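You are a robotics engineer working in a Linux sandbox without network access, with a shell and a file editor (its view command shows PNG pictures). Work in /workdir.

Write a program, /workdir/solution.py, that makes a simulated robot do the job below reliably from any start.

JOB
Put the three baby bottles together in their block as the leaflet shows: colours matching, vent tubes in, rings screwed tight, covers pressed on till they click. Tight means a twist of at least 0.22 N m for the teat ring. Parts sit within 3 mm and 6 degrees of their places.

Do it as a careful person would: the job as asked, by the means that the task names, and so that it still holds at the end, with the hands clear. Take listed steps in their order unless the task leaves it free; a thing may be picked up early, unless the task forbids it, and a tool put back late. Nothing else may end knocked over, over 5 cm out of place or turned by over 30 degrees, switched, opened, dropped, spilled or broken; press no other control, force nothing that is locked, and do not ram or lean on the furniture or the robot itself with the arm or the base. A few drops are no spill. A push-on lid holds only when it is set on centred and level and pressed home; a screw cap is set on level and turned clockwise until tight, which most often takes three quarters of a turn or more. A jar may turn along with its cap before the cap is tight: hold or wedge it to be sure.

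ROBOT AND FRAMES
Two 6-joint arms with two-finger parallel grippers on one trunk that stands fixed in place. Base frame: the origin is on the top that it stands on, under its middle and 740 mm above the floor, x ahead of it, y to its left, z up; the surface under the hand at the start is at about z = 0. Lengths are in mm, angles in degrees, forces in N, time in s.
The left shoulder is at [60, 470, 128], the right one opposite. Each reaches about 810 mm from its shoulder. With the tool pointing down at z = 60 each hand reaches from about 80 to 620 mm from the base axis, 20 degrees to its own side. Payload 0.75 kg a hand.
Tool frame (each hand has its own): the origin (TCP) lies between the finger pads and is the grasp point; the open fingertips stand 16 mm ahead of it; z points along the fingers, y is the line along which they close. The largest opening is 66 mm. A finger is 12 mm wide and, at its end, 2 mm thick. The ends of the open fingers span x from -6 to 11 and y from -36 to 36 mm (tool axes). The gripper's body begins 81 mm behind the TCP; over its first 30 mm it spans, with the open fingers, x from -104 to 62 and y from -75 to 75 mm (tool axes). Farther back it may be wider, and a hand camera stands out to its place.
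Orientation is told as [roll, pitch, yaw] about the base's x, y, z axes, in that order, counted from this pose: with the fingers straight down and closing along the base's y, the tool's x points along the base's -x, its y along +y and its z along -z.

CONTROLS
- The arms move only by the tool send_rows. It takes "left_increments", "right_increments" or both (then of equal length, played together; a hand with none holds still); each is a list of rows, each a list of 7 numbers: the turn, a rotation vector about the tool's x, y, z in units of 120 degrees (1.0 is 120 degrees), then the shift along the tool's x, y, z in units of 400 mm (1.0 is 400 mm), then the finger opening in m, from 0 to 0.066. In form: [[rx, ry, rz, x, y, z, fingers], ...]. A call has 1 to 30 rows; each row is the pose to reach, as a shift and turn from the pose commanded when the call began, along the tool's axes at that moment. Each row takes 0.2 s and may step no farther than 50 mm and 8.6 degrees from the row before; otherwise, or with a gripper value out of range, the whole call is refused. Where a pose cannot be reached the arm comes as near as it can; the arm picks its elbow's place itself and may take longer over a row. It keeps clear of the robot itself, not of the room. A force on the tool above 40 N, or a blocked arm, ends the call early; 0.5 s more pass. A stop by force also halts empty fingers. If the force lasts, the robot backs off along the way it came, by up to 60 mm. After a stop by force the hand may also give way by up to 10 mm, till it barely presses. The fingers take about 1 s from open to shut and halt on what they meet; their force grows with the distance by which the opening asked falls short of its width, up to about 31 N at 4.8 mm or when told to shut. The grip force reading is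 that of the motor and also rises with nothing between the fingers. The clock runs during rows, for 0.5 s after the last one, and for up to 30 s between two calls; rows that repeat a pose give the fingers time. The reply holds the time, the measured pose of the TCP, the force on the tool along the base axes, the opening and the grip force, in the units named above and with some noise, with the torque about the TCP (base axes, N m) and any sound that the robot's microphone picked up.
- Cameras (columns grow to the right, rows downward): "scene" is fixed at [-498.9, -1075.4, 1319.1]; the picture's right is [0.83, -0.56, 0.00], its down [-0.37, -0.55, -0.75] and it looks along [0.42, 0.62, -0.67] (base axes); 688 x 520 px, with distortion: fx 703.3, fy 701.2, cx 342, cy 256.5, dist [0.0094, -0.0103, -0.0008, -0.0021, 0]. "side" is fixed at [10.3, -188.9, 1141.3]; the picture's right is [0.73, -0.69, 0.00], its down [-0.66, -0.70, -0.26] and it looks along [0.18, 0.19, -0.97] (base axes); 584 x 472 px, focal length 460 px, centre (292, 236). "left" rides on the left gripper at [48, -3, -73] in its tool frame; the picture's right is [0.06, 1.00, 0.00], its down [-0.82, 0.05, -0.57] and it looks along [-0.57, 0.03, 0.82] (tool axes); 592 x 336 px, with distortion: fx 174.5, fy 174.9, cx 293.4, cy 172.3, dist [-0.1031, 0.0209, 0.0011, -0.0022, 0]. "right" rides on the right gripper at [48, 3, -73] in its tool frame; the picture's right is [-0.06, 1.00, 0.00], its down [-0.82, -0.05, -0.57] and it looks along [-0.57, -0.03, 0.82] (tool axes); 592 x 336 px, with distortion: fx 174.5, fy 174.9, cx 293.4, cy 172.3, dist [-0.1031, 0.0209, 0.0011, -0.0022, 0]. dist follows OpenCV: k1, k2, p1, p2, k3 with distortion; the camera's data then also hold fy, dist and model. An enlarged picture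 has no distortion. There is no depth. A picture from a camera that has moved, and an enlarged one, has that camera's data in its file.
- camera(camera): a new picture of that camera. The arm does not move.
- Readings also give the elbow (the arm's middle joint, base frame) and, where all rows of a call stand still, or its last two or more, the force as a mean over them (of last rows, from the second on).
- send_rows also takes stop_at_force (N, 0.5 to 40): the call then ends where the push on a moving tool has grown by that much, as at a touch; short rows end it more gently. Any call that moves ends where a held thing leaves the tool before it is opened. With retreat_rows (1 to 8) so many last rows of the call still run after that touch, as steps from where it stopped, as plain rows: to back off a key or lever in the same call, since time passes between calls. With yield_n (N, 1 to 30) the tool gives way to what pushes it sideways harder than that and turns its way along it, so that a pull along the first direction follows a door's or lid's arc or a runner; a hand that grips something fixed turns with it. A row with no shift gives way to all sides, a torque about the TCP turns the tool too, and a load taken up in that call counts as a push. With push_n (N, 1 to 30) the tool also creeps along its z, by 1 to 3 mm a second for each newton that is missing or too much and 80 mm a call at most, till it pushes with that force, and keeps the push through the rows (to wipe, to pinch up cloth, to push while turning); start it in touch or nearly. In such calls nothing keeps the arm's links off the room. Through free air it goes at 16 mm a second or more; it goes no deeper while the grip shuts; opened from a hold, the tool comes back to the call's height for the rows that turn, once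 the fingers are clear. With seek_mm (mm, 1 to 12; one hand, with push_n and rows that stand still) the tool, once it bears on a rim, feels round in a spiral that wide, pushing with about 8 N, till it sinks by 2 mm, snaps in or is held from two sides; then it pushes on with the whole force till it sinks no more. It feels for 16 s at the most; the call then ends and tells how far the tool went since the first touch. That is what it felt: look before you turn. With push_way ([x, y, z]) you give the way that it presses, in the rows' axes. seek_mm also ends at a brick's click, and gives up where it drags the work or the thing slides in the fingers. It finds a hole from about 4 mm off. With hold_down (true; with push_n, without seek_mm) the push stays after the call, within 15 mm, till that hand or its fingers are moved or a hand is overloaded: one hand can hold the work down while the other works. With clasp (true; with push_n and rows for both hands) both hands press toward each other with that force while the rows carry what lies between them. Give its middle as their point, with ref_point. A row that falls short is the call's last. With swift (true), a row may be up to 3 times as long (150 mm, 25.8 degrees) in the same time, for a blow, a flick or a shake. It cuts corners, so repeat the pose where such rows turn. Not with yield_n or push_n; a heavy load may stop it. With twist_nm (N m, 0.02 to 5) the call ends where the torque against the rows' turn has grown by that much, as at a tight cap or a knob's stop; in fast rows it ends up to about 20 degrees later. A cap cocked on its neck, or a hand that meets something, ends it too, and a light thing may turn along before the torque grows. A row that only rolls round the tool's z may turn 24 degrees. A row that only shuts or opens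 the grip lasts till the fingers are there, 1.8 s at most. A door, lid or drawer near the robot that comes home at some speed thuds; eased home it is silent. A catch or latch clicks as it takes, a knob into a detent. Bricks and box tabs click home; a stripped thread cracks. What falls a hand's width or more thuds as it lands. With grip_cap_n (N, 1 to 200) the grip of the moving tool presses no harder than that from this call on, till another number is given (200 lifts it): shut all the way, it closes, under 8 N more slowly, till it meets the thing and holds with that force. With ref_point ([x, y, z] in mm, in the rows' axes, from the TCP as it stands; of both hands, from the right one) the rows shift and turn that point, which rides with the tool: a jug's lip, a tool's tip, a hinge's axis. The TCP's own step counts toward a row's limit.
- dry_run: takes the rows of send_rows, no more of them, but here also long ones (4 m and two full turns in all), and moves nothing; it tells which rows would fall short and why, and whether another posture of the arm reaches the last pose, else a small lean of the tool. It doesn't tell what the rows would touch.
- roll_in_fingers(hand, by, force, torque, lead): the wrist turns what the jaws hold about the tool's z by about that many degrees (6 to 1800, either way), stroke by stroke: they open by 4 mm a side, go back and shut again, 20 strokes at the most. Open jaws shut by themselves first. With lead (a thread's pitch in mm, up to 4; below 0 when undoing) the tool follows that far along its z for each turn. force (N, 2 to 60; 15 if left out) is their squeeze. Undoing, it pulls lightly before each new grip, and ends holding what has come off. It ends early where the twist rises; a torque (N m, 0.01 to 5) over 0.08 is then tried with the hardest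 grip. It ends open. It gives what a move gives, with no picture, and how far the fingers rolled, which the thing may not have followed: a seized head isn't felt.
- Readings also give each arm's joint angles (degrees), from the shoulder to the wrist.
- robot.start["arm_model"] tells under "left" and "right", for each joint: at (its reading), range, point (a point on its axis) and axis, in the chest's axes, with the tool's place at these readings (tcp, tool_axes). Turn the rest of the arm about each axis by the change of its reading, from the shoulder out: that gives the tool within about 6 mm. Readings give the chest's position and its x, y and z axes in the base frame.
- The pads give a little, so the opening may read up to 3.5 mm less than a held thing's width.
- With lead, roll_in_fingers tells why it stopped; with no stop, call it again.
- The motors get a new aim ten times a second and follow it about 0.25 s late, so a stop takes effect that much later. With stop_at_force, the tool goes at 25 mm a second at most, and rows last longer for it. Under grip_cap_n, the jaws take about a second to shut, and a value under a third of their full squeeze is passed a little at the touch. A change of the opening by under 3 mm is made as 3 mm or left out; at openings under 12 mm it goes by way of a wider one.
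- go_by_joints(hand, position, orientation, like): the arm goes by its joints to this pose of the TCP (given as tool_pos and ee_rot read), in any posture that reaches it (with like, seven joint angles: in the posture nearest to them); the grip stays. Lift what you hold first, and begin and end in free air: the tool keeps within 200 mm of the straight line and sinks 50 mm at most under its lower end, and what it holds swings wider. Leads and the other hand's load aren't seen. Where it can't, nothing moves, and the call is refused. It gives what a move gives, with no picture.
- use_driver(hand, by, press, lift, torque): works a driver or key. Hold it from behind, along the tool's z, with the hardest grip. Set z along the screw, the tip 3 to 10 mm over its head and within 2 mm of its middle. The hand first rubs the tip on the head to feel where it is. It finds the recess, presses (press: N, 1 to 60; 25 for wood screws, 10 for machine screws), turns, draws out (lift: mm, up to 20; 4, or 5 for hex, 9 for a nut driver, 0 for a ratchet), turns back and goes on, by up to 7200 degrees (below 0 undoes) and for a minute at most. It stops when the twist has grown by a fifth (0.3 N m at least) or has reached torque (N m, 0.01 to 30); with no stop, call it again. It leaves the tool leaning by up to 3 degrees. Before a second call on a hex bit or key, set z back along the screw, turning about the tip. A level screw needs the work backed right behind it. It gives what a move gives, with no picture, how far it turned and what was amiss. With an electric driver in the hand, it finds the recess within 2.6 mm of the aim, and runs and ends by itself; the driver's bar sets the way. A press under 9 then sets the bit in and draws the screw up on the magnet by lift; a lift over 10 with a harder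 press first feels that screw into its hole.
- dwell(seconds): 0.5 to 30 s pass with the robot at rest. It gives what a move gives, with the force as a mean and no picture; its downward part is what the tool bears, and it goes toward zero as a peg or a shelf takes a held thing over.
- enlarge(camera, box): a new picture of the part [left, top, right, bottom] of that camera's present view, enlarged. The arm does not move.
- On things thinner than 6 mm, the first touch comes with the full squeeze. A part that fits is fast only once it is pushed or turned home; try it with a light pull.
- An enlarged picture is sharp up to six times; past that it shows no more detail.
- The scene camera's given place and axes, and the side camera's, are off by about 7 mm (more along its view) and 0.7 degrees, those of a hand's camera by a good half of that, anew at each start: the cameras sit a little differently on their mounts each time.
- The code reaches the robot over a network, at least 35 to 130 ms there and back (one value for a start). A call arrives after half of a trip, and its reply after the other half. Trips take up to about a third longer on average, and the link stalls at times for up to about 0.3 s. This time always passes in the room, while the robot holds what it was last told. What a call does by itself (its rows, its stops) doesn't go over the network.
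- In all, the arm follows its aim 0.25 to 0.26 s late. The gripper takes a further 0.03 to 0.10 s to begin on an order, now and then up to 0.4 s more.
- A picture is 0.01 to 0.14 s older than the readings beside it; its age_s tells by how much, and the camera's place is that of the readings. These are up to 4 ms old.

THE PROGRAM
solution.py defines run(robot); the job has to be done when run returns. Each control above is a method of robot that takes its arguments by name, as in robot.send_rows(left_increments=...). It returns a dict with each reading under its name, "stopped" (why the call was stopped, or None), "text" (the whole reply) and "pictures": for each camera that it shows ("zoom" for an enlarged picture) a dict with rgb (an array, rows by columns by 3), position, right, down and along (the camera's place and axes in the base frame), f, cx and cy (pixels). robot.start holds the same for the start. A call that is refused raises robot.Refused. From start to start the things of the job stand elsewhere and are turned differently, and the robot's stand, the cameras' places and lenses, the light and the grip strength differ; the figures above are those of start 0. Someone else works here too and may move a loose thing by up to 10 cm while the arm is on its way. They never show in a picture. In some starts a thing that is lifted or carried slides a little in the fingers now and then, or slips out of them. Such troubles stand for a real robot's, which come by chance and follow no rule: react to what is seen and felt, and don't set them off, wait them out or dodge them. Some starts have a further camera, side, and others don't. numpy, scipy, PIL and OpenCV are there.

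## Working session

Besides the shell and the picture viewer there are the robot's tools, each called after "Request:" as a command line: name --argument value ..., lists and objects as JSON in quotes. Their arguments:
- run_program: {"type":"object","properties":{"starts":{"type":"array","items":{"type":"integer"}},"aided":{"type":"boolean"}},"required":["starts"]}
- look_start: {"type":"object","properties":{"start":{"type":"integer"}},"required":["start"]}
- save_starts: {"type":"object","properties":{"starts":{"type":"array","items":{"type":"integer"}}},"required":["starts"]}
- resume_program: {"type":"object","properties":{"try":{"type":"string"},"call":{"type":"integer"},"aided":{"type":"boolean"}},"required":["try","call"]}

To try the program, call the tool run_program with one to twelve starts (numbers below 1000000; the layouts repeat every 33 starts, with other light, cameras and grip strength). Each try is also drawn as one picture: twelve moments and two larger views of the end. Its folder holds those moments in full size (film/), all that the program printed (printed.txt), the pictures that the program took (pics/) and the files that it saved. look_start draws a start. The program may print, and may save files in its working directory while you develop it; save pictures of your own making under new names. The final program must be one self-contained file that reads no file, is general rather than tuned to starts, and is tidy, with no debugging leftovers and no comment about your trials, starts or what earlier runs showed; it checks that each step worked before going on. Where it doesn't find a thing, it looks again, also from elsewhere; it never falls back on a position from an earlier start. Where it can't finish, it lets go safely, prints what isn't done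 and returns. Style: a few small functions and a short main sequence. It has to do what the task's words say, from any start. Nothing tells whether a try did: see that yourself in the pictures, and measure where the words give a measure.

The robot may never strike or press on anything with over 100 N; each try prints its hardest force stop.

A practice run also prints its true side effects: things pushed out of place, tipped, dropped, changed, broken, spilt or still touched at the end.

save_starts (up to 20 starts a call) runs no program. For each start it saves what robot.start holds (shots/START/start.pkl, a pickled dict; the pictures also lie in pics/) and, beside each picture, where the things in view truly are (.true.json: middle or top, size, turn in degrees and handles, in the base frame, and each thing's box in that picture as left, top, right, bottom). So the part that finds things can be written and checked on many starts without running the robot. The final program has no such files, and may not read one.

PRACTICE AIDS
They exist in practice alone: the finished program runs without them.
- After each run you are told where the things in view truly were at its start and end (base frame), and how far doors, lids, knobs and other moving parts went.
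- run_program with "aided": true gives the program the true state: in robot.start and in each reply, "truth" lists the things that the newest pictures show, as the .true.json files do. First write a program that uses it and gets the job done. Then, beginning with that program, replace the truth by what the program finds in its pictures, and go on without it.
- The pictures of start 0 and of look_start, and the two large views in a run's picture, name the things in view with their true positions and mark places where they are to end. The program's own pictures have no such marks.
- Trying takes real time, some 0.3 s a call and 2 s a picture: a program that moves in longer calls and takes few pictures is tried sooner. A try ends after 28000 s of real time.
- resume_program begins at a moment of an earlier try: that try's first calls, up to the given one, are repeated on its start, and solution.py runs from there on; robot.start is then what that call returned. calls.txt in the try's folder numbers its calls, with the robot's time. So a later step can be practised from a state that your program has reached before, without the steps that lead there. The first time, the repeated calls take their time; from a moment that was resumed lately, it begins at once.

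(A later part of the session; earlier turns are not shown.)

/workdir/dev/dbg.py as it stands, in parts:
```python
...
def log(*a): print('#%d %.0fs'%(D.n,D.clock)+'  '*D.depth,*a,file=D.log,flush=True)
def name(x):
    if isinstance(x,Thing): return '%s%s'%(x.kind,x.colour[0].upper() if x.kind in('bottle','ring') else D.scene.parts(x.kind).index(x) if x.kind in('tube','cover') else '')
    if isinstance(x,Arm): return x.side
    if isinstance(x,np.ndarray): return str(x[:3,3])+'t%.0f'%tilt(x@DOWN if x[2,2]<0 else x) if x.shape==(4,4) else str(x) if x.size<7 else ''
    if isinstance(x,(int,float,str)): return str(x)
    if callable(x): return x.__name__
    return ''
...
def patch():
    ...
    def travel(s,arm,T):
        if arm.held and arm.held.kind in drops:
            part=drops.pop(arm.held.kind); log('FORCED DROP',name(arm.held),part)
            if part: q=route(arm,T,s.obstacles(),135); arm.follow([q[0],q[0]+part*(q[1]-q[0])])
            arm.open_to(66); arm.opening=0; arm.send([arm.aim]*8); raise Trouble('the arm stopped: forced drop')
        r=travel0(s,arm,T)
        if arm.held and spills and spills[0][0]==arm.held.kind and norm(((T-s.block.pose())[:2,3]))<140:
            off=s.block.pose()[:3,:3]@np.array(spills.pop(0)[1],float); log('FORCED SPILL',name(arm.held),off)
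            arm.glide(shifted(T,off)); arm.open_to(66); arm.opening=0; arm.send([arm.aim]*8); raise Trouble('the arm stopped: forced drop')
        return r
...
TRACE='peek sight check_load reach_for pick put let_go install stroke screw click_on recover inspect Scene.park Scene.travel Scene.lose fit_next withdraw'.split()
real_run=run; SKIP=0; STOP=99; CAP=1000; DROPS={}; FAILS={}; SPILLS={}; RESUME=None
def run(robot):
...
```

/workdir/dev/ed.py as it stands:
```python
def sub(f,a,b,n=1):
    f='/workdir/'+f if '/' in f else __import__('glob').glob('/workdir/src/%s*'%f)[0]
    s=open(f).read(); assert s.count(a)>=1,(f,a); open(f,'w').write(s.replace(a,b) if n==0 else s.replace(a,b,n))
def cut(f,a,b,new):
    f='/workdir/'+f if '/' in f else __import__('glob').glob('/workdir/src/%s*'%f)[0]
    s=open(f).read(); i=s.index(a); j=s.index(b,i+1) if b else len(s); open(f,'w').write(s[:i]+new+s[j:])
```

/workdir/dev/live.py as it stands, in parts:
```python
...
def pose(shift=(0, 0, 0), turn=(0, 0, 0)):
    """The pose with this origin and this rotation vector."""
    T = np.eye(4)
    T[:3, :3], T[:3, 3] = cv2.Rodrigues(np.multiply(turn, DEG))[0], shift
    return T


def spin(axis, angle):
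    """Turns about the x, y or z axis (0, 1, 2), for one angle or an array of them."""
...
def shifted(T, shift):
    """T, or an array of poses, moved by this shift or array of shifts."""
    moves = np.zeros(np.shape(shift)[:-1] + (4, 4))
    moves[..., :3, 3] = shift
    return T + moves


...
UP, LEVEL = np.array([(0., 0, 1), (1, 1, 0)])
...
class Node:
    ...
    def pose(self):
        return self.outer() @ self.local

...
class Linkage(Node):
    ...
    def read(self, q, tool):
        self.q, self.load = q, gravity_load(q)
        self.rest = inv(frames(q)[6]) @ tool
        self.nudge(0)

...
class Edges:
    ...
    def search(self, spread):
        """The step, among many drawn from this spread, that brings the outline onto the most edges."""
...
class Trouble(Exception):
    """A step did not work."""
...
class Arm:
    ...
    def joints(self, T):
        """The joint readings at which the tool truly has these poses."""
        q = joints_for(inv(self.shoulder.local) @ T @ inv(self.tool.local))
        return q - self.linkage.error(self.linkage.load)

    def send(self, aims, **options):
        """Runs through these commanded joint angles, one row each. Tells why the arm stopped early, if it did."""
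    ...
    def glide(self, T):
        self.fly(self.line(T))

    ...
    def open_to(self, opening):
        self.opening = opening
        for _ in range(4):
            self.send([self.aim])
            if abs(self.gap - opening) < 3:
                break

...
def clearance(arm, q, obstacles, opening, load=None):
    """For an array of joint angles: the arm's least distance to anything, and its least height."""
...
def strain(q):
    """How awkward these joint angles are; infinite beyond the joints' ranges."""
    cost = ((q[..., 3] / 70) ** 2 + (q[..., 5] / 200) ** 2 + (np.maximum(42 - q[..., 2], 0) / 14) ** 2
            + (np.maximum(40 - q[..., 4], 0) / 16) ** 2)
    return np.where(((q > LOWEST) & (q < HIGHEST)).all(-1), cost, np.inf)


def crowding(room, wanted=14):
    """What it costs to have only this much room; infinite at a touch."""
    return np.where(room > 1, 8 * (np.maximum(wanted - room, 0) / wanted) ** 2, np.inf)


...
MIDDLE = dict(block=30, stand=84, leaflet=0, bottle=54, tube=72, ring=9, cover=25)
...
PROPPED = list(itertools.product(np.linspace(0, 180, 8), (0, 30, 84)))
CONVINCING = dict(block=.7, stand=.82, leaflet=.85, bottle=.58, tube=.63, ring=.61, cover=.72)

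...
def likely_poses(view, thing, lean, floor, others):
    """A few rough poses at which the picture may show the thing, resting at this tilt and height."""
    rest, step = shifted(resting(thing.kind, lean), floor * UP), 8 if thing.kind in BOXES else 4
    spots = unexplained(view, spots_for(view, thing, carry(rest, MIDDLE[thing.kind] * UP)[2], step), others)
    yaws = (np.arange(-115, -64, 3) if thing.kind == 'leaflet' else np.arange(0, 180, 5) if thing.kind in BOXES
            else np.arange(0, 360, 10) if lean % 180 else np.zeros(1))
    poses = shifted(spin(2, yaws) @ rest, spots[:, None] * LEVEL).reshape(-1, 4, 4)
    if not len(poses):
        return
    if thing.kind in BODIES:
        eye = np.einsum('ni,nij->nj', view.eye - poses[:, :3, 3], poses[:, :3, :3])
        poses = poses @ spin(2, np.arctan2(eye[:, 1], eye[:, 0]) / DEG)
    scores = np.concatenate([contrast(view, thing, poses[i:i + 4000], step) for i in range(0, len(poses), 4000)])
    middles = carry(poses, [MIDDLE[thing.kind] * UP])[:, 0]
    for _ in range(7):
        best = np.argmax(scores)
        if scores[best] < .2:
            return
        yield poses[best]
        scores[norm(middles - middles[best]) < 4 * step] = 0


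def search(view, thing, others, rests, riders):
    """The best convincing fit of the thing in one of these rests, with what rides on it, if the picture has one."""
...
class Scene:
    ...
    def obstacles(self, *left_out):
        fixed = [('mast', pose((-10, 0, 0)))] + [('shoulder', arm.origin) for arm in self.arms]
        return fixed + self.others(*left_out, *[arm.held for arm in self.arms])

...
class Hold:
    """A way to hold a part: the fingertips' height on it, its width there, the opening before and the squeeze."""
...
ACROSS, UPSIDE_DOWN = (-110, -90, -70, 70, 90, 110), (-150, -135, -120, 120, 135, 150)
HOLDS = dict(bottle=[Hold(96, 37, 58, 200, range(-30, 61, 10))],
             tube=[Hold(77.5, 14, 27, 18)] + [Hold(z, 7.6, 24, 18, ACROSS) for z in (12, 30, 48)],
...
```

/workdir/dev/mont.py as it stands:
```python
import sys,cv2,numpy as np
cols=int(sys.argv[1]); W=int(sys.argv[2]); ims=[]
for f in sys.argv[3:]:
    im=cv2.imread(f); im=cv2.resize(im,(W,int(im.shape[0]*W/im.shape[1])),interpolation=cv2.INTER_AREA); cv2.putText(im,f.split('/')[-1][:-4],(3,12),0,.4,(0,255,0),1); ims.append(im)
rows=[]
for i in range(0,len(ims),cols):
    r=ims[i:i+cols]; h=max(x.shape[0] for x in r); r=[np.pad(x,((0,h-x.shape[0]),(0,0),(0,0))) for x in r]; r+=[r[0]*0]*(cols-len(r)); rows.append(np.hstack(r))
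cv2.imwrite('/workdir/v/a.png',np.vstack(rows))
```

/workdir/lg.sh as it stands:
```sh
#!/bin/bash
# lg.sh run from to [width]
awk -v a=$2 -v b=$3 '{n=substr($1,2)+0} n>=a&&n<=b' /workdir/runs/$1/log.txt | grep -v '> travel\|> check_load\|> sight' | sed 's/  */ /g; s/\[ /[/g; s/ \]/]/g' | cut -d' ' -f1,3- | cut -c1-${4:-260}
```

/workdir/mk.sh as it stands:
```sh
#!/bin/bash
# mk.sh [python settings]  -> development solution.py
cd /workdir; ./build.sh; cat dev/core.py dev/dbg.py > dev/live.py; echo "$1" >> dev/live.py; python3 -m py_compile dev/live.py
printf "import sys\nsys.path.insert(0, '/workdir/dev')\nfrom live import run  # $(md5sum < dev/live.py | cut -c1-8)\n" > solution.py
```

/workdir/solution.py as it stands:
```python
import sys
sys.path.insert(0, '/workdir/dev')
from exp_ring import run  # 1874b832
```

```bash
cd /workdir; for r in runs/*; do if [ -f $r/calls.txt ]; then n=$(grep -c "left the tool" $r/calls.txt); [ $n -gt 0 ] && echo $r calls $n; fi; done; grep -l "left the tool" runs/*/log.txt | while read f; do echo $f; grep -B6 "^#.* \. .*left the tool" $f | grep "> pick\|> put\|left the tool\|> travel" | sed 's/  */ /g' | cut -c1-150; done; head -5 runs/054_start687/calls.txt; ls runs | wc -l
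```

```text
runs/021_start0/log.txt
#488 592s > travel left [314.2 263.8 310. ]t12
#489 595s . l8 p[285.9 205.3 305.7] F[-2 2 -2] Tz0.05 gap0.0 heard: thud | stops so far: 1, the hardest at 52 N | stopped in row 6 (left hand): the he
runs/024_start5/log.txt
#984 1945s . l1 p[268.4 -7.4 152.9] F[ 3 -8 2] Tz0.01 gap0.0 {'grip_cap_n': 200} stopped in row 1 (left hand): the held thing left the tool; the comma
runs/041_start67/log.txt
#33 613s . r2 p[ 307. -134.8 139.1] F[-1 -2 -1] Tz0.01 gap0.0 stopped in row 2 (right hand): the held thing left the tool; the commanded pose is now t
#34 614s . r2 p[ 307. -133.8 139.2] F[-1 -2 -1] Tz0.00 gap0.0 stopped in row 1 (right hand): the held thing left the tool; the commanded pose is now t
runs/045_start84/log.txt
#166 367s . l12 p[237. 353.3 84.5] F[ 1 -1 -1] Tz0.04 gap0.0 stopped in row 8 (left hand): the held thing left the tool; the commanded pose is now the
#316 744s . l3 p[262.7 6.3 139.6] F[ 3 -7 3] Tz-0.02 gap0.0 stopped in row 3 (left hand): the held thing left the tool; the commanded pose is now the 
runs/056_start84/log.txt
#110 237s . l12 p[246.4 600.6 167.7] F[ 1 2 -2] Tz0.01 gap0.0 stopped in row 5 (left hand): the held thing left the tool; the commanded pose is now th
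1 5.0 s send_rows
2 10.1 s send_rows
3 10.2 s camera
4 12.1 s enlarge
5 12.8 s enlarge
134
```

```bash
cd /workdir/dev; cat > /tmp/e2.py <<'E'
from ed import *
sub('60',"HOLDS = dict(bottle=[Hold(96, 37, 58, 200, range(-30, 61, 10))],",
"HOLDS = dict(bottle=[Hold(96, 37, 58, 200, range(-30, 61, 10)), Hold(58, 54.4, 66, 200, (-90, -70, -55, 55, 70, 90))],")
sub('45',"CONVINCING = dict(","# Turns a bottle end for end, which leaves its coloured sleeve where it was.\nEND_FOR_END = pose(2 * MIDDLE['bottle'] * UP, (0, 180, 0))\nCONVINCING = dict(")
sub('45',"        yield poses[best]\n","        yield poses[best]\n        if thing.kind == 'bottle' and lean:\n            yield poses[best] @ END_FOR_END\n")
s=open('dbg.py').read()
s=s.replace("        r=travel0(s,arm,T)\n","""        if arm.held and arm.held.kind in TOPPLE and not getattr(arm.held,'toppled',0):
            arm.held.toppled=1; P=arm.tool.pose(); a=TOPPLE[arm.held.kind]; a=a.pop(0) if isinstance(a,list) else a
            G=np.array([shifted(pose(P[:3,3])@spin(2,h)@spin(1,a)@spin(2,-h)@pose(-P[:3,3])@P,dz*UP) for h in range(0,360,30) for dz in (-25,-10,10)])
            q=arm.joints(G); room,height=clearance(arm,q,s.obstacles(),66,arm.held); c=strain(q)+crowding(room)+crowding(height)+np.abs(q-arm.q).max(1)/60+G[:,2,3]/15
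            if np.isfinite(np.nanmin(c)):
                log('FORCED TOPPLE',name(arm.held),a); arm.glide(G[np.nanargmin(c)])
                arm.open_to(66); arm.glide(arm.tool.pose()@pose(-50*UP)); arm.opening=0; arm.send([arm.aim]*8); raise Trouble('the arm stopped: forced drop')
        r=travel0(s,arm,T)
""")
s=s.replace("SPILLS={}; RESUME=None","SPILLS={}; RESUME=None; TOPPLE={}\nm=__import__('re').search(r'start(\\d+)',os.getcwd()); ST=int(m[1]) if m else -1")
open('dbg.py','w').write(s)
E
PYTHONPATH=. python3 /tmp/e2.py; cd ..; grep -n "END_FOR_END" -r src; ./mk.sh "CAP=330
if ST==70: STOP=3; TOPPLE=dict(bottle=[35,45,55])
if ST==71: SKIP=6; STOP=9; TOPPLE=dict(ring=[75,65,80]); FASTENINGS.clear()
if ST==72: SKIP=9; TOPPLE=dict(cover=[55,65,75]); FASTENINGS.clear()
"; python3 dev/lint.py; tail -8 dev/live.py
```

```text
src/45_search.py:11:END_FOR_END = pose(2 * MIDDLE['bottle'] * UP, (0, 180, 0))
src/45_search.py:84:            yield poses[best] @ END_FOR_END
long route 27
unused def run
long scan 26
long follow 27
unused local read_marks votes
unused local read_marks votes
unused name votes 1230
unused name votes 1235
undefined set()
long lines [] lines 1792
    finally:
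        pickle.dump((robot.start,D.rec,D.events),open('rec.pkl','wb'))
        print('calls %d clock %.0f real %.0f steps %d troubles %d'%(D.n,D.clock,time.time()-D.t0,D.step,len(D.troubles)),'; '.join(D.troubles)[:300])
CAP=330
if ST==70: STOP=3; TOPPLE=dict(bottle=[35,45,55])
if ST==71: SKIP=6; STOP=9; TOPPLE=dict(ring=[75,65,80]); FASTENINGS.clear()
if ST==72: SKIP=9; TOPPLE=dict(cover=[55,65,75]); FASTENINGS.clear()
```

Request:
run_program --starts '[70,71,72]' --aided true

```text
start 70: the program ran to its end; ended at 674 s after 330 calls; force stops 0; side effects: feed green is still touched; picture: runs/058_start70/film.png
truly, at the start (base frame, mm): bottle block middle [208.0, -102.0, 15.0], turned -57.0 degrees; vented bottle middle [240.0, 350.0, 56.0], turned 28.0 degrees; vent tube middle [388.0, 393.0, 43.0], turned -8.0 degrees; vented bottle middle [258.0, 128.0, 56.0], turned -170.0 degrees; vent tube middle [370.0, -23.0, 43.0], turned 84.0 degrees; vented bottle middle [436.0, 55.0, 56.0], turned 166.0 degrees; vent tube middle [197.0, 240.0, 12.0], turned 75.0 degrees; teat ring middle [253.0, -329.0, 27.0], turned 177.0 degrees; teat cover middle [367.0, -330.0, 25.0], turned 167.0 degrees; teat ring middle [289.0, -431.0, 27.0], turned -161.0 degrees; teat cover middle [373.0, -111.0, 25.0], turned -163.0 degrees; teat ring middle [442.0, -408.0, 27.0], turned 157.0 degrees; teat cover middle [352.0, -513.0, 25.0], turned -89.0 degrees; tube stand middle [405.0, 230.0, 42.0], turned -90.0 degrees; spare teats box middle [725.0, 420.0, 75.0], turned -83.0 degrees; bottle leaflet middle [590.0, -74.0, 133.0], turned -90.0 degrees
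truly, at the end (base frame, mm): bottle block middle [208.0, -102.0, 15.0], turned -57.0 degrees; vented bottle middle [157.0, -23.0, 64.0], turned -94.0 degrees; vent tube middle [388.0, 393.0, 43.0], turned -8.0 degrees; vented bottle middle [205.0, -105.0, 64.0], turned -23.0 degrees; vent tube middle [370.0, -23.0, 43.0], turned 84.0 degrees; vented bottle middle [254.0, -184.0, 86.0], turned -78.0 degrees; vent tube middle [197.0, 240.0, 12.0], turned 75.0 degrees; teat ring middle [253.0, -329.0, 27.0], turned 177.0 degrees; teat cover middle [367.0, -330.0, 25.0], turned 167.0 degrees; teat ring middle [289.0, -431.0, 27.0], turned -161.0 degrees; teat cover middle [373.0, -111.0, 25.0], turned -163.0 degrees; teat ring middle [442.0, -408.0, 27.0], turned 157.0 degrees; teat cover middle [352.0, -513.0, 25.0], turned -89.0 degrees; bottle leaflet middle [590.0, -74.0, 133.0], turned -90.0 degrees; tube stand middle [405.0, 230.0, 42.0], turned -90.0 degrees
 at',arm.miss(T,point),'lead',a[1][:2])
               ~~^^^^
  File "/workdir/dev/live.py", line 708, in follow
    stopped = self.send(aims[1:] + aims[-1:] * len(FADE) + np.outer(quiver, QUIVER))
  File "/workdir/dev/live.py", line 683, in send
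    reply = self.robot.send_rows(**{self.side + '_increments': rows.tolist()}, **options)
  File "/workdir/dev/live.py", line 1815, in f
    if D.n>=CAP: raise SystemError('call cap')
                 ^^^^^^^^^^^^^^^^^^^^^^^^^^^^^
SystemError: call cap

calls 330 clock 674 real 586 steps 3 troubles 5 #67 the arm stopped: forced drop; #139 the arm stopped: forced drop; #194 the arm stopped: forced drop; #261 a bottle does not go onto its seat; #300 a bottle does not go onto its seat

start 71: the program ran to its end; ended at 530 s after 246 calls; force stops 0; side effects: none; picture: runs/058_start71/film.png
truly, at the start (base frame, mm): bottle block middle [274.0, 90.0, 15.0], turned -89.0 degrees; vented bottle middle [208.0, 534.0, 56.0], turned 67.0 degrees; vent tube middle [503.0, 416.0, 43.0], turned -47.0 degrees; vented bottle middle [213.0, 317.0, 56.0], turned -76.0 degrees; vent tube middle [396.0, 192.0, 43.0], turned 27.0 degrees; vented bottle middle [299.0, 438.0, 56.0], turned -120.0 degrees; vent tube middle [155.0, 136.0, 12.0], turned -1.0 degrees; teat ring middle [79.0, -150.0, 27.0], turned -146.0 degrees; teat cover middle [398.0, 17.0, 25.0], turned 170.0 degrees; teat ring middle [240.0, -197.0, 27.0], turned -80.0 degrees; teat cover middle [384.0, -261.0, 25.0], turned -74.0 degrees; teat ring middle [124.0, 168.0, 27.0], turned 135.0 degrees; teat cover middle [390.0, -77.0, 25.0], turned -133.0 degrees; tube stand middle [405.0, 430.0, 42.0], turned -90.0 degrees; bottle leaflet middle [600.0, 68.0, 133.0], turned -82.0 degrees
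truly, at the end (base frame, mm): bottle block middle [274.0, 115.0, 15.0], turned -84.0 degrees; vented bottle middle [209.0, 535.0, 56.0], turned 66.0 degrees; vent tube middle [503.0, 416.0, 43.0], turned -47.0 degrees; vented bottle middle [213.0, 319.0, 56.0], turned -77.0 degrees; vent tube middle [396.0, 192.0, 43.0], turned 27.0 degrees; vented bottle middle [298.0, 431.0, 56.0], turned -118.0 degrees; vent tube middle [155.0, 136.0, 12.0], turned -1.0 degrees; teat ring middle [209.0, 535.0, 132.0], turned 37.0 degrees; teat cover middle [398.0, 17.0, 25.0], turned 170.0 degrees; teat ring middle [213.0, 319.0, 132.0], turned 73.0 degrees; teat cover middle [384.0, -261.0, 25.0], turned -74.0 degrees; teat ring middle [298.0, 431.0, 132.0], turned -173.0 degrees; teat cover middle [390.0, -77.0, 25.0], turned -133.0 degrees; tube stand middle [405.0, 430.0, 42.0], turned -90.0 degrees
Stopped, because stop.
Not fitted: green bottle, orange bottle, purple bottle, blue tube, white cover, blue tube, white cover, blue tube, white cover
calls 246 clock 530 real 353 steps 10 troubles 5 #69 the arm stopped: forced drop; #108 a ring is not where it was; #129 the arm stopped: forced drop; #147 a ring is not where it was; #199 the arm stopped: forced drop

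start 72: the program ran to its end; ended at 597 s after 231 calls; force stops 0; side effects: none; picture: runs/058_start72/film.png
truly, at the start (base frame, mm): bottle block middle [119.0, -30.0, 15.0], turned 90.0 degrees; vented bottle middle [184.0, 315.0, 56.0], turned -118.0 degrees; vent tube middle [202.0, 208.0, 43.0], turned -68.0 degrees; vented bottle middle [52.0, 169.0, 56.0], turned 11.0 degrees; vent tube middle [317.0, 62.0, 43.0], turned 153.0 degrees; vented bottle middle [-31.0, 297.0, 56.0], turned -95.0 degrees; vent tube middle [306.0, 381.0, 12.0], turned 117.0 degrees; teat ring middle [261.0, -148.0, 27.0], turned -179.0 degrees; teat cover middle [187.0, -283.0, 25.0], turned 166.0 degrees; teat ring middle [317.0, -292.0, 27.0], turned -95.0 degrees; teat cover middle [327.0, -465.0, 25.0], turned 99.0 degrees; teat ring middle [291.0, -578.0, 27.0], turned 114.0 degrees; teat cover middle [202.0, -530.0, 25.0], turned 111.0 degrees; bottle leaflet middle [488.0, 25.0, 133.0], turned -86.0 degrees; tube stand middle [305.0, 230.0, 42.0], turned -90.0 degrees
truly, at the end (base frame, mm): bottle block middle [119.0, -30.0, 15.0], turned 90.0 degrees; vented bottle middle [184.0, 315.0, 56.0], turned -118.0 degrees; vent tube middle [202.0, 208.0, 43.0], turned -68.0 degrees; vented bottle middle [52.0, 169.0, 56.0], turned 11.0 degrees; vent tube middle [317.0, 62.0, 43.0], turned 153.0 degrees; vented bottle middle [-31.0, 297.0, 56.0], turned -95.0 degrees; vent tube middle [306.0, 381.0, 12.0], turned 117.0 degrees; teat ring middle [261.0, -147.0, 27.0], turned -180.0 degrees; teat cover middle [261.0, -147.0, 37.0], turned -112.0 degrees; teat ring middle [317.0, -292.0, 27.0], turned -96.0 degrees; teat cover middle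 [292.0, -578.0, 37.0], turned 105.0 degrees; teat ring middle [292.0, -578.0, 27.0], turned 113.0 degrees; teat cover middle [317.0, -292.0, 37.0], turned -23.0 degrees; tube stand middle [305.0, 230.0, 42.0], turned -90.0 degrees; spare teats box middle [625.0, 420.0, 75.0], turned -83.0 degrees
calls 231 clock 597 real 500 steps 12 troubles 3 #74 the arm stopped: forced drop; #121 the arm stopped: forced drop; #169 the arm stopped: forced drop
```

```bash
cd /workdir; ./lg.sh 058_start70 60 135 230
```

```text
#60 . l11 p[245.3 352. 111.2] F[1 -1 0] Tz0.01 gap58.0 
#60 home [-1.1 -1.5 22.] -> [0.4 0.2 0.9]
#61 . l1 p[246.1 351.1 114.1] F[-3 1 6] Tz0.07 gap34.6 {'grip_cap_n': 200} 
#62 . l12 p[246.9 350.7 169.3] F[2 0 0] Tz-0.03 gap34.6 
#63 look l bottleP 0.76 v0.7 s0.7 [4.6 -0. 115.4] ax[-1.1 -0.1] e[0 0 0] t1/0
#63 > put left block [-95. 0. 8.]t0 [157. -26.4 123.5]t1
#63 FORCED TOPPLE bottleP 35
#64 . l16 p[245.7 352.1 144.1] F[4 -1 -1] Tz0.01 gap34.6 
#65 . l1 p[246.1 351.8 143.7] F[0 0 0] Tz0.03 gap65.6 
#66 . l12 p[272. 352.4 185.2] F[-5 3 -2] Tz0.00 gap65.6 
#67 . l8 p[272.4 352.2 185.5] F[-4 1 -2] Tz-0.05 gap0.0 
#67 !! TROUBLE the arm stopped: forced drop
#67 > recover 
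#67 > lose bottleP
#68 . l3 p[272.5 352.2 185.6] F[-2 1 -3] Tz0.02 gap0.0 
#68 > let_go left
#69 . l1 p[272.6 352.4 185.5] F[-3 1 -2] Tz0.03 gap15.9 
#70 . l12 p[307. 351.7 234.5] F[1 -2 0] Tz0.03 gap15.9 
#70 > fit_next bottle
#70 > inspect [234.5 350.7 0.] 45 270
#71 . l24 p[183.5 344.2 270.2] F[1 0 -2] Tz-0.04 gap15.9 
#72 look l 
#73 look l 
#74 look l 
#74 > inspect [234.5 350.7 0.] -45 270
#75 . l26 p[223.1 410.2 268.2] F[-2 -2 -2] Tz0.09 gap15.9 
#76 look l bottleP(c0>1) 0.59 v1.0 s2.5 [349.2 295.9 26.9] e[37 -15 -9] t99/90
#77 look l 
#78 look l 
#78 > inspect [297. 307.3 0.] 115 270
#79 . l30 p[286.9 255.2 270.9] F[6 -5 4] Tz-0.07 gap15.9 
#80 . l7 p[290.4 253. 269.8] F[-2 1 -3] Tz-0.05 gap15.9 
#81 look l -bottleP 0.38 v1.0 s2.2 [349.1 297.1 28.2] e[37 -14 -9] t100/90; tube2 0.78 v1.0 s1.5 [239.1 230.5 2.2] e[1 -2 -1] t78/78
#82 > lose bottleP
#82 look l -tube2 0.70 v0.1 s0.5 [239.2 230.3 1.9] e[1 -2 -1] t78/78
#83 look l tube2 0.75 v1.0 s1.1 [239. 230.4 2.2] e[1 -2 -1] t78/78
#83 > inspect [257.2 320.4 0.] 25 270
#84 . l26 p[204.5 335.8 270.3] F[0 -1 -1] Tz0.00 gap15.9 
#85 look l bottleP 0.52 v1.0 s1.2 [205.3 334.8 28.9] e[1 -2 1] t91/90
#86 look l bottleP 0.49 v1.0 s0.4 [205.5 334.8 29.2] e[2 -2 1] t91/90
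#87 look l bottleP 0.51 v1.0 s0.2 [205.5 334.8 29.4] e[2 -2 1] t91/90
#87 > install bottleP block
#87 > pick left bottleP [264.1 319. 38.]t1 [0. 0. 55.]
#87 > reach_for left bottleP [264.1 319. 38.]t1 66
#88 . l17 p[267.3 322.9 97.2] F[0 -1 -1] Tz0.07 gap65.6 
#89 look l bottleP 0.58 v1.0 s1.0 [205.8 335.2 29.5] e[2 -1 1] t91/90
#90 . l11 p[266.7 323. 57.5] F[3 -3 -1] Tz0.02 gap65.6 
#91 look l bottleP 0.55 v1.0 s1.4 [205.9 335.6 29.3] e[2 -1 2] t91/90
#92 . l10 p[267. 323.8 38.6] F[0 0 -2] Tz-0.05 gap65.6 
#92 home [0.5 0.1 20.1] -> [1. 1.3 1.3]
#93 . l1 p[266.8 324.3 38.6] F[2 -1 -1] Tz0.01 gap52.4 {'grip_cap_n': 200} 
#94 . l12 p[267. 327.2 92.3] F[1 1 -2] Tz-0.08 gap52.4 
#95 look l bottleP 0.48 v0.9 s0.7 [60.4 -0.2 11.6] ax[-57.3 0.2] e[3 -1 2] t91/90
#95 > put left [83. 166.8 27.]t90 [113.3 114.5 38.7]t1
#96 . l24 p[118.7 115. 88.] F[0 -2 -1] Tz0.00 gap52.4 
#97 look l bottleP 0.48 v0.9 s0.7 [60.2 -0.2 11.9] ax[-57.3 0.] e[1 -3 1] t90/89
#98 . l11 p[118.6 117.1 45.6] F[0 1 0] Tz-0.04 gap52.4 
#99 look l bottleP 0.50 v0.9 s0.7 [60.1 -0. 11.7] ax[-57.3 -0.2] e[1 -4 0] t90/89
#100 . l10 p[119.1 117.5 44.3] F[0 -4 -2] Tz0.00 gap52.4 
#101 . l10 p[115.9 118.4 44.8] F[1 -5 -2] Tz-0.01 gap52.4 
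#101 home [1.1 -1.1 -0.8] -> [-1.6 0.2 -1.6]
#102 . l18 p[117.3 118.6 37.4] F[0 -1 -1] Tz-0.03 gap52.4 
#102 at [-0.1 0.3 -0.] lead [0. 0.]
#102 LOWER bottleP [] True
#102 > let_go left
#103 . l1 p[117.5 118.6 37.4] F[1 1 1] Tz-0.03 gap66.0 
#104 . l12 p[117.2 121.1 98.1] F[-1 0 -1] Tz0.13 gap66.0 
#105 look l bottleP 0.57 v1.0 s0.7 [82.9 167.2 27.1] e[1 -3 -1] t91/90
#105 > pick left bottleP [115.6 110. 34.7]t21 [0. 0. 55.]
#105 > reach_for left bottleP [115.6 110. 34.7]t21 66
#106 . l15 p[131.1 95.5 89.5] F[0 2 -1] Tz-0.05 gap66.0 
#107 look l 
#108 . l11 p[124.9 108.4 55.4] F[0 0 0] Tz-0.05 gap66.0 
#109 look l bottleP 0.51 v1.0 s0.4 [82.6 167.6 29.9] e[1 -3 2] t91/90
#110 . l10 p[119.2 114.5 35.8] F[0 -1 -1] Tz-0.04 gap66.0 
#110 home [4.7 -6.9 19.8] -> [-1. -0.9 0.2]
#111 . l1 p[118.7 115.1 35.8] F[1 -5 0] Tz-0.02 gap52.2 {'grip_cap_n': 200} 
#112 . l12 p[118.4 115.9 89.9] F[1 -2 -2] Tz0.01 gap52.2 
#113 look l bottleP 0.59 v0.9 s0.8 [58.6 -0.3 31.] ax[-53.6 0.2] e[1 -2 2] t91/90
#113 > put left block [-95. 0. 8.]t0 [164. -21.9 73.6]t69
#114 . l30 p[167.1 -15.4 114.4] F[-6 8 1] Tz0.09 gap52.2 
#115 . l8 p[162.6 -15.4 117.8] F[-2 3 -1] Tz0.01 gap52.2 
#116 look l bottleP 0.44 v0.9 s0.5 [58.6 -0.4 30.9] ax[-53.4 -0.2] e[2 -1 1] t1/0
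#116 > peek left block [156.9 -24.7 7.8]
#117 look l bottleP 0.45 v0.9 s1.7 [58.9 -0.6 30.6] ax[-53.7 0.4] e[1 -1 1] t0/0
#118 . l10 p[162.3 -16.1 97.3] F[3 -5 0] Tz-0.12 gap52.2 
#119 look l bottleP 0.45 v0.9 s0.9 [59. -0.8 30.5] ax[-53.7 0.6] e[2 -1 0] t0/1
#119 home [-0.5 -0. 0.2] -> [-0.5 -0. 0.2]
#120 . l18 p[163. -16. 89.1] F[0 0 0] Tz0.03 gap52.2 
#120 at [-0.1 -0.2 20.] lead [0. 0.]
#121 . l17 p[163.2 -15.1 83.3] F[4 -6 -2] Tz-0.04 gap52.2 
#121 at [0.3 0.8 14.1] lead [0. 0.]
#122 . l20 p[163.3 -16.2 70.2] F[-3 6 0] Tz0.07 gap52.1 
#122 at [0.5 -0.3 0.8] lead [0. 0.]
#123 look l bottleP 0.46 v0.9 s0.6 [58.9 -0.8 30.1] ax[-53.7 0.2] e[2 -1 1] t0/0
#123 LOWER bottleP [] True
#123 > let_go left block
#124 . l1 p[163.3 -16.2 70.2] F[-1 2 1] Tz0.02 gap66.0 
#125 . l12 p[217.3 1.2 92.8] F[-7 8 0] Tz0.02 gap66.0 
#126 look l bottleP 0.42 v1.0 s1.1 [-94.2 1.6 9.] ax[-0.2 -1.5] e[0 -1 1] t2/0
#126 === step 1 bottle real 169
#126 > fit_next bottle
#126 > install bottleO block
#126 > pick left bottleO [259.1 126.5 113.4]t20 [0. 0. 55.]
#126 > reach_for left bottleO [259.1 126.5 113.4]t20 58
#127 . l30 p[252.8 146.5 165.9] F[-4 5 -4] Tz0.05 gap58.0 
#128 . l6 p[250.3 146.3 167.3] F[1 -1 -1] Tz0.02 gap58.0 
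#129 look l bottleO 0.77 v1.0 s0.8 [259.8 125.8 -0.1] e[2 -2 0] t0/0
#130 . l11 p[256.9 135.4 131.8] F[1 -3 -1] Tz0.07 gap58.0 
#131 look l bottleO 0.76 v1.0 s0.9 [259.8 125.8 0.] e[2 -2 0] t0/0
#132 . l11 p[261.3 129. 110.3] F[1 -3 0] Tz0.03 gap58.0 
#132 home [-4.3 5.5 21.6] -> [0.5 -0.8 0.2]
#133 . l1 p[261.1 129.2 113.6] F[-1 4 -1] Tz-0.06 gap34.6 {'grip_cap_n': 200} 
#134 . l12 p[261. 129.6 168.3] F[1 -2 -2] Tz0.05 gap34.6 
#135 look l bottleO 0.75 v0.8 s0.4 [40.9 0. 109.4] ax[-20.4 0.] e[1 -2 0] t0/0
#135 > put left block [0. 0. 8.]t0 [207.5 -104. 124.4]t21
#135 FORCED TOPPLE bottleO 45
```

```bash
cd /workdir; ./lg.sh 058_start70 194 275 230
```

```text
#194 . r8 p[445.4 20.1 166.8] F[-2 -2 0] Tz0.12 gap0.0 
#194 !! TROUBLE the arm stopped: forced drop
#194 > recover 
#194 > lose bottleG
#195 . r3 p[446.1 20.5 167.1] F[7 5 2] Tz-0.01 gap0.0 
#195 > let_go right
#196 . r1 p[445.2 20.2 167.1] F[-5 -4 -2] Tz-0.04 gap15.9 
#197 . r12 p[466.2 -24.6 198.8] F[-6 -4 -3] Tz0.11 gap15.9 
#197 > fit_next bottle
#197 > inspect [408.5 35.7 0.] 45 270
#198 . r24 p[429.6 -72.4 271.1] F[5 3 3] Tz0.12 gap15.9 
#199 look r leaflet 0.86 v0.2 s2.9 [495.4 -77.1 0.8] e[2 -3 1] t0/0; -cover0 0.00 v0.2 s0.0 [373.3 -116.1 -0.2] e[0 -5 -1] t0/0; bottleG(c0>1) 0.70 v1.0 s3.0 [387. 95.9 27.9] e[3 -6 1] t90/90
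#200 look r leaflet 0.92 v0.2 s2.0 [496.9 -78.2 0.8] e[3 -4 1] t0/0; -cover0 0.00 v0.1 s0.0 [373.3 -116.1 -0.2] e[0 -5 -1] t0/0
#201 look r -leaflet 0.00 v0.0 s0.0 [496.8 -78.3 0.8] e[3 -4 1] t0/0; cover0 0.97 v0.3 s0.3 [373.2 -115.9 -0.1] e[0 -5 -1] t0/0
#201 > inspect [439.8 84.8 0.] -45 270
#202 . r23 p[330.6 34.6 276.2] F[-5 -11 -7] Tz0.10 gap15.9 
#203 look r tube0 0.88 v1.0 s0.3 [371.2 -27.1 0.2] e[1 -4 0] t0/0
#204 look r tube0 0.86 v1.0 s0.4 [371. -27.1 0.1] e[1 -4 0] t0/0
#205 look r -tube0 0.00 v0.0 s0.0 [371. -26.9 0.1] e[1 -4 0] t0/0
#205 > install bottleG block
#205 > pick right bottleG [440.3 80.9 34.9]t30 [-10.1 -37.6 38.9]
#205 > reach_for right bottleG [440.3 80.9 34.9]t30 66
#206 . r30 p[433.9 56.6 92.3] F[10 13 0] Tz-0.02 gap66.0 
#207 . r7 p[432.4 61.2 92.1] F[-4 -6 -2] Tz-0.04 gap66.0 
#208 look r bottleG 0.66 v1.0 s0.9 [387. 97.6 26.8] e[3 -5 -1] t91/90
#209 . r11 p[430.8 83.6 55.3] F[9 11 0] Tz0.00 gap66.0 
#210 look r bottleG 0.66 v1.0 s0.7 [387.1 97.6 27.1] e[3 -5 -1] t91/90
#211 . r10 p[431.4 93.6 35.3] F[9 11 0] Tz0.03 gap66.0 
#211 home [-2. -8.5 18.8] -> [-1.3 1.4 -1.2]
#212 . r1 p[431.2 93.2 35.1] F[7 10 -1] Tz0.09 gap51.3 {'grip_cap_n': 200} 
#213 . r12 p[420.8 54.9 67.8] F[10 11 -2] Tz0.04 gap51.3 
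#214 look r bottleG 0.62 v0.7 s0.8 [-54. 0. 7.9] ax[57.3 0.1] e[3 -5 0] t91/91
#214 > put right [223. 126.8 27.]t90 [249.6 79.8 35.]t4
#215 . r26 p[240.8 91.4 78.6] F[5 20 1] Tz-0.01 gap51.3 
#216 look r bottleG 0.62 v0.6 s0.6 [-53.8 -0.1 7.4] ax[57.3 0.1] e[3 -4 0] t90/88
#217 . r11 p[241. 91.5 44.2] F[4 15 0] Tz0.01 gap51.3 
#218 look r bottleG 0.66 v0.7 s0.4 [-53.9 -0.2 7.2] ax[57.3 0.2] e[2 -4 1] t90/89
#218 home [-0.5 -0.2 0.8] -> [-0.5 -0.2 0.8]
#219 . r19 p[241. 93.4 35.6] F[5 17 2] Tz0.07 gap51.3 
#219 at [-0.5 1.8 1.2] lead [0. 0.]
#219 LOWER bottleG [] True
#219 > let_go right
#220 . r1 p[240.7 92.3 35.5] F[3 10 -1] Tz0.00 gap66.0 
#221 . r12 p[237.1 91.6 93.1] F[4 15 1] Tz-0.01 gap66.0 
#222 look r bottleG 0.77 v1.0 s1.6 [220.1 128. 28.6] e[5 -2 0] t91/90
#222 > pick right bottleG [255. 63.4 33.8]t37 [0. 0. 55.]
#222 > reach_for right bottleG [255. 63.4 33.8]t37 66
#223 . r30 p[248.8 42.7 170.3] F[5 10 2] Tz0.11 gap66.0 
#224 . r15 p[256.4 34.3 85.1] F[0 1 -1] Tz-0.04 gap66.0 
#225 look r 
#226 . r11 p[249.7 59.1 53.7] F[3 5 0] Tz0.00 gap66.0 
#227 look r bottleG 0.71 v1.0 s0.9 [219.8 127.7 29.5] e[4 -2 1] t92/90
#228 . r11 p[246.4 70.2 34.2] F[0 2 0] Tz0.06 gap66.0 
#228 home [3.4 -10.9 20.8] -> [0.3 0.3 1.3]
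#229 . r1 p[246.1 70.6 34.6] F[0 0 1] Tz0.01 gap51.3 {'grip_cap_n': 200} 
#230 . r12 p[245.3 72.2 90.1] F[3 7 -1] Tz0.01 gap51.3 
#231 look r bottleG 0.56 v0.8 s0.8 [54.1 -0.1 48.1] ax[-47.1 0.2] e[5 -2 1] t92/90
#231 > put right block [95. 0. 8.]t0 [268.9 -186.5 79.2]t55
#232 . r30 p[263.7 -117.5 224.6] F[2 3 -2] Tz-0.10 gap51.1 
#233 . r21 p[260.7 -181.5 119.5] F[2 2 -2] Tz-0.07 gap51.1 
#234 look r bottleG 0.42 v0.9 s1.0 [54.3 0. 48.2] ax[-47.6 -0.5] e[3 -3 0] t2/3
#234 > peek right block [256.3 -183. 7.4]
#235 . r12 p[303.7 -224. 119.8] F[2 1 -1] Tz0.11 gap51.1 
#236 look r bottleG 0.42 v0.9 s0.5 [54.4 0.1 48.4] ax[-47.7 -0.6] e[2 -3 0] t2/3
#237 . r12 p[257.3 -183.2 121.1] F[-3 -1 -2] Tz-0.07 gap51.1 
#238 . r10 p[257.2 -182.1 99.7] F[2 2 -1] Tz-0.05 gap51.1 
#239 look r bottleG 0.40 v0.9 s1.3 [54.3 -0. 48.5] ax[-47.6 0.3] e[1 -3 0] t1/5
#239 home [-1.1 -0.3 -0.2] -> [-1.1 -0.3 -0.2]
#240 . r18 p[257.5 -182.3 94.6] F[0 -1 3] Tz0.06 gap51.1 
#240 at [-0.7 -0.9 22.7] lead [0. 0.]
#241 look r bottleG 0.42 v0.9 s0.9 [54.4 0.1 48.4] ax[-47.6 -0.4] e[2 -3 0] t0/4
#242 . r16 p[260.4 -180.4 94.1] F[1 1 1] Tz-0.02 gap51.1 
#242 at [2.4 0.9 22.] lead [0. 0.]
#243 look r bottleG 0.40 v0.9 s0.8 [54.5 0.2 48.8] ax[-47.9 -0.8] e[1 -2 0] t1/4
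#244 . r16 p[258.7 -181.4 94.3] F[-1 -2 1] Tz-0.07 gap51.1 
#244 at [0.6 0. 22.1] lead [0. 0.]
#245 look r bottleG 0.40 v0.9 s0.4 [54.5 0.3 49.] ax[-47.9 -0.8] e[1 -2 -1] t1/4
#246 . r16 p[257.8 -180.6 94.] F[-2 -3 2] Tz-0.08 gap51.1 
#246 at [-0.3 0.9 21.8] lead [0. 0.]
#247 look r bottleG 0.39 v0.9 s0.4 [54.5 0.4 49.2] ax[-47.9 -0.9] e[1 -2 -1] t1/4
#248 . r16 p[257.8 -182.5 94.5] F[-2 0 2] Tz-0.09 gap51.1 
#248 at [-0.5 -0.7 22.7] lead [0. 0.]
#249 look r bottleG 0.40 v0.9 s0.4 [54.4 0.5 49.] ax[-47.7 -1.1] e[1 -2 0] t1/5
#250 . r16 p[261. -182.1 94.] F[4 2 2] Tz0.08 gap51.1 
#250 at [2.6 -0.6 22.3] lead [0. 0.]
#251 look r bottleG 0.43 v0.9 s0.4 [54.4 0.5 48.8] ax[-47.7 -0.8] e[2 -2 1] t1/5
#252 . r16 p[255.4 -181.1 94.6] F[2 0 3] Tz0.08 gap51.1 
#252 at [-3.1 0.3 23.] lead [0. 0.]
#253 look r bottleG 0.41 v0.9 s0.4 [54.5 0.5 48.7] ax[-47.8 -1.] e[1 -2 0] t1/5
#254 . r16 p[258.7 -179.1 94.] F[4 2 3] Tz0.11 gap51.1 
#254 at [0.5 2.8 22.6] lead [0. 0.]
#255 look r -bottleG 0.42 v0.9 s0.1 [54.5 0.5 48.7] ax[-47.8 -1.] e[1 -2 0] t1/5
#256 . r16 p[258.4 -183.3 94.3] F[7 4 5] Tz0.12 gap51.1 
#256 at [-0.1 -1.4 23.] lead [0. 0.]
#257 look r bottleG 0.40 v0.9 s0.6 [54.9 0.5 49.3] ax[-48.5 -0.8] e[-1 -2 -1] t2/5
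#258 . r16 p[256.8 -180.4 94.2] F[-3 -2 2] Tz-0.09 gap51.1 
#258 at [-1.6 1.3 22.8] lead [0. 0.]
#259 look r bottleG 0.41 v0.9 s0.6 [54.7 0.5 48.6] ax[-47.9 -0.8] e[1 -2 0] t1/5
#260 . r16 p[259.1 -183.5 94.2] F[4 2 4] Tz0.03 gap51.1 
#260 at [0.5 -1.9 22.9] lead [0. 0.]
#261 look r bottleG 0.41 v0.9 s0.4 [54.5 0.6 48.5] ax[-47.7 -1.] e[2 -3 0] t1/5
#261 !! TROUBLE a bottle does not go onto its seat
#261 > recover 
#262 . r3 p[259.1 -183.5 94.3] F[2 2 -1] Tz-0.05 gap51.1 
#263 . r11 p[258.2 -183.8 125.5] F[3 2 -2] Tz0.16 gap51.1 
#263 > fit_next bottle
#263 > install bottleG block
#263 > put right block [95. 0. 8.]t0 [266.7 -188. 79.5]t56
#264 . r13 p[262. -182.4 120.7] F[3 2 -2] Tz0.03 gap51.1 
#265 look r bottleG 0.39 v0.9 s0.7 [54.3 0.6 48.5] ax[-47.5 -0.6] e[2 -2 0] t1/5
#265 > peek right block [256.3 -186.3 7.3]
#266 . r12 p[304.2 -224.5 120.2] F[3 2 -2] Tz0.02 gap51.1 
#267 look r -bottleG 0.33 v0.9 s0.6 [54.3 0.6 48.5] ax[-47.5 -0.6] e[2 -3 0] t1/5
#268 . r12 p[256.4 -183.7 122.5] F[2 3 -3] Tz0.00 gap51.1 
#269 . r11 p[257.1 -184.8 100.3] F[0 -1 -1] Tz0.01 gap51.1 
#270 look r bottleG 0.42 v0.9 s0.9 [53.9 0.5 48.7] ax[-47.3 -0.2] e[2 -3 0] t1/4
#270 home [-1.2 -0.6 0.8] -> [-1.2 -0.6 0.8]
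#271 . r18 p[258.3 -184.5 95.1] F[1 -1 4] Tz0.10 gap51.1 
#271 at [0.2 -0.8 23.5] lead [0. 0.]
#272 look r bottleG 0.49 v0.8 s0.6 [53.6 0.4 48.9] ax[-46.9 -0.3] e[2 -3 0] t1/4
#273 . r16 p[257. -183.2 94.9] F[4 2 6] Tz0.15 gap51.1 
#273 at [-1.1 0.5 23.2] lead [0. 0.]
#274 look r bottleG 0.46 v0.9 s0.8 [53.3 0.3 49.2] ax[-46.8 -0.2] e[1 -3 1] t1/4
#275 . r16 p[259.8 -182.8 94.5] F[-1 -1 2] Tz-0.06 gap51.1 
#275 at [1.6 1.2 22.8] lead [0. 0.]
```

```bash
cd /workdir; R=runs/058_start70; python3 dev/mont.py 2 880 $R/o0072.jpg $R/o0076.jpg $R/o0085.jpg $R/o0091.jpg $R/o0116.jpg $R/o0241.jpg
```

```text
(no output)
```

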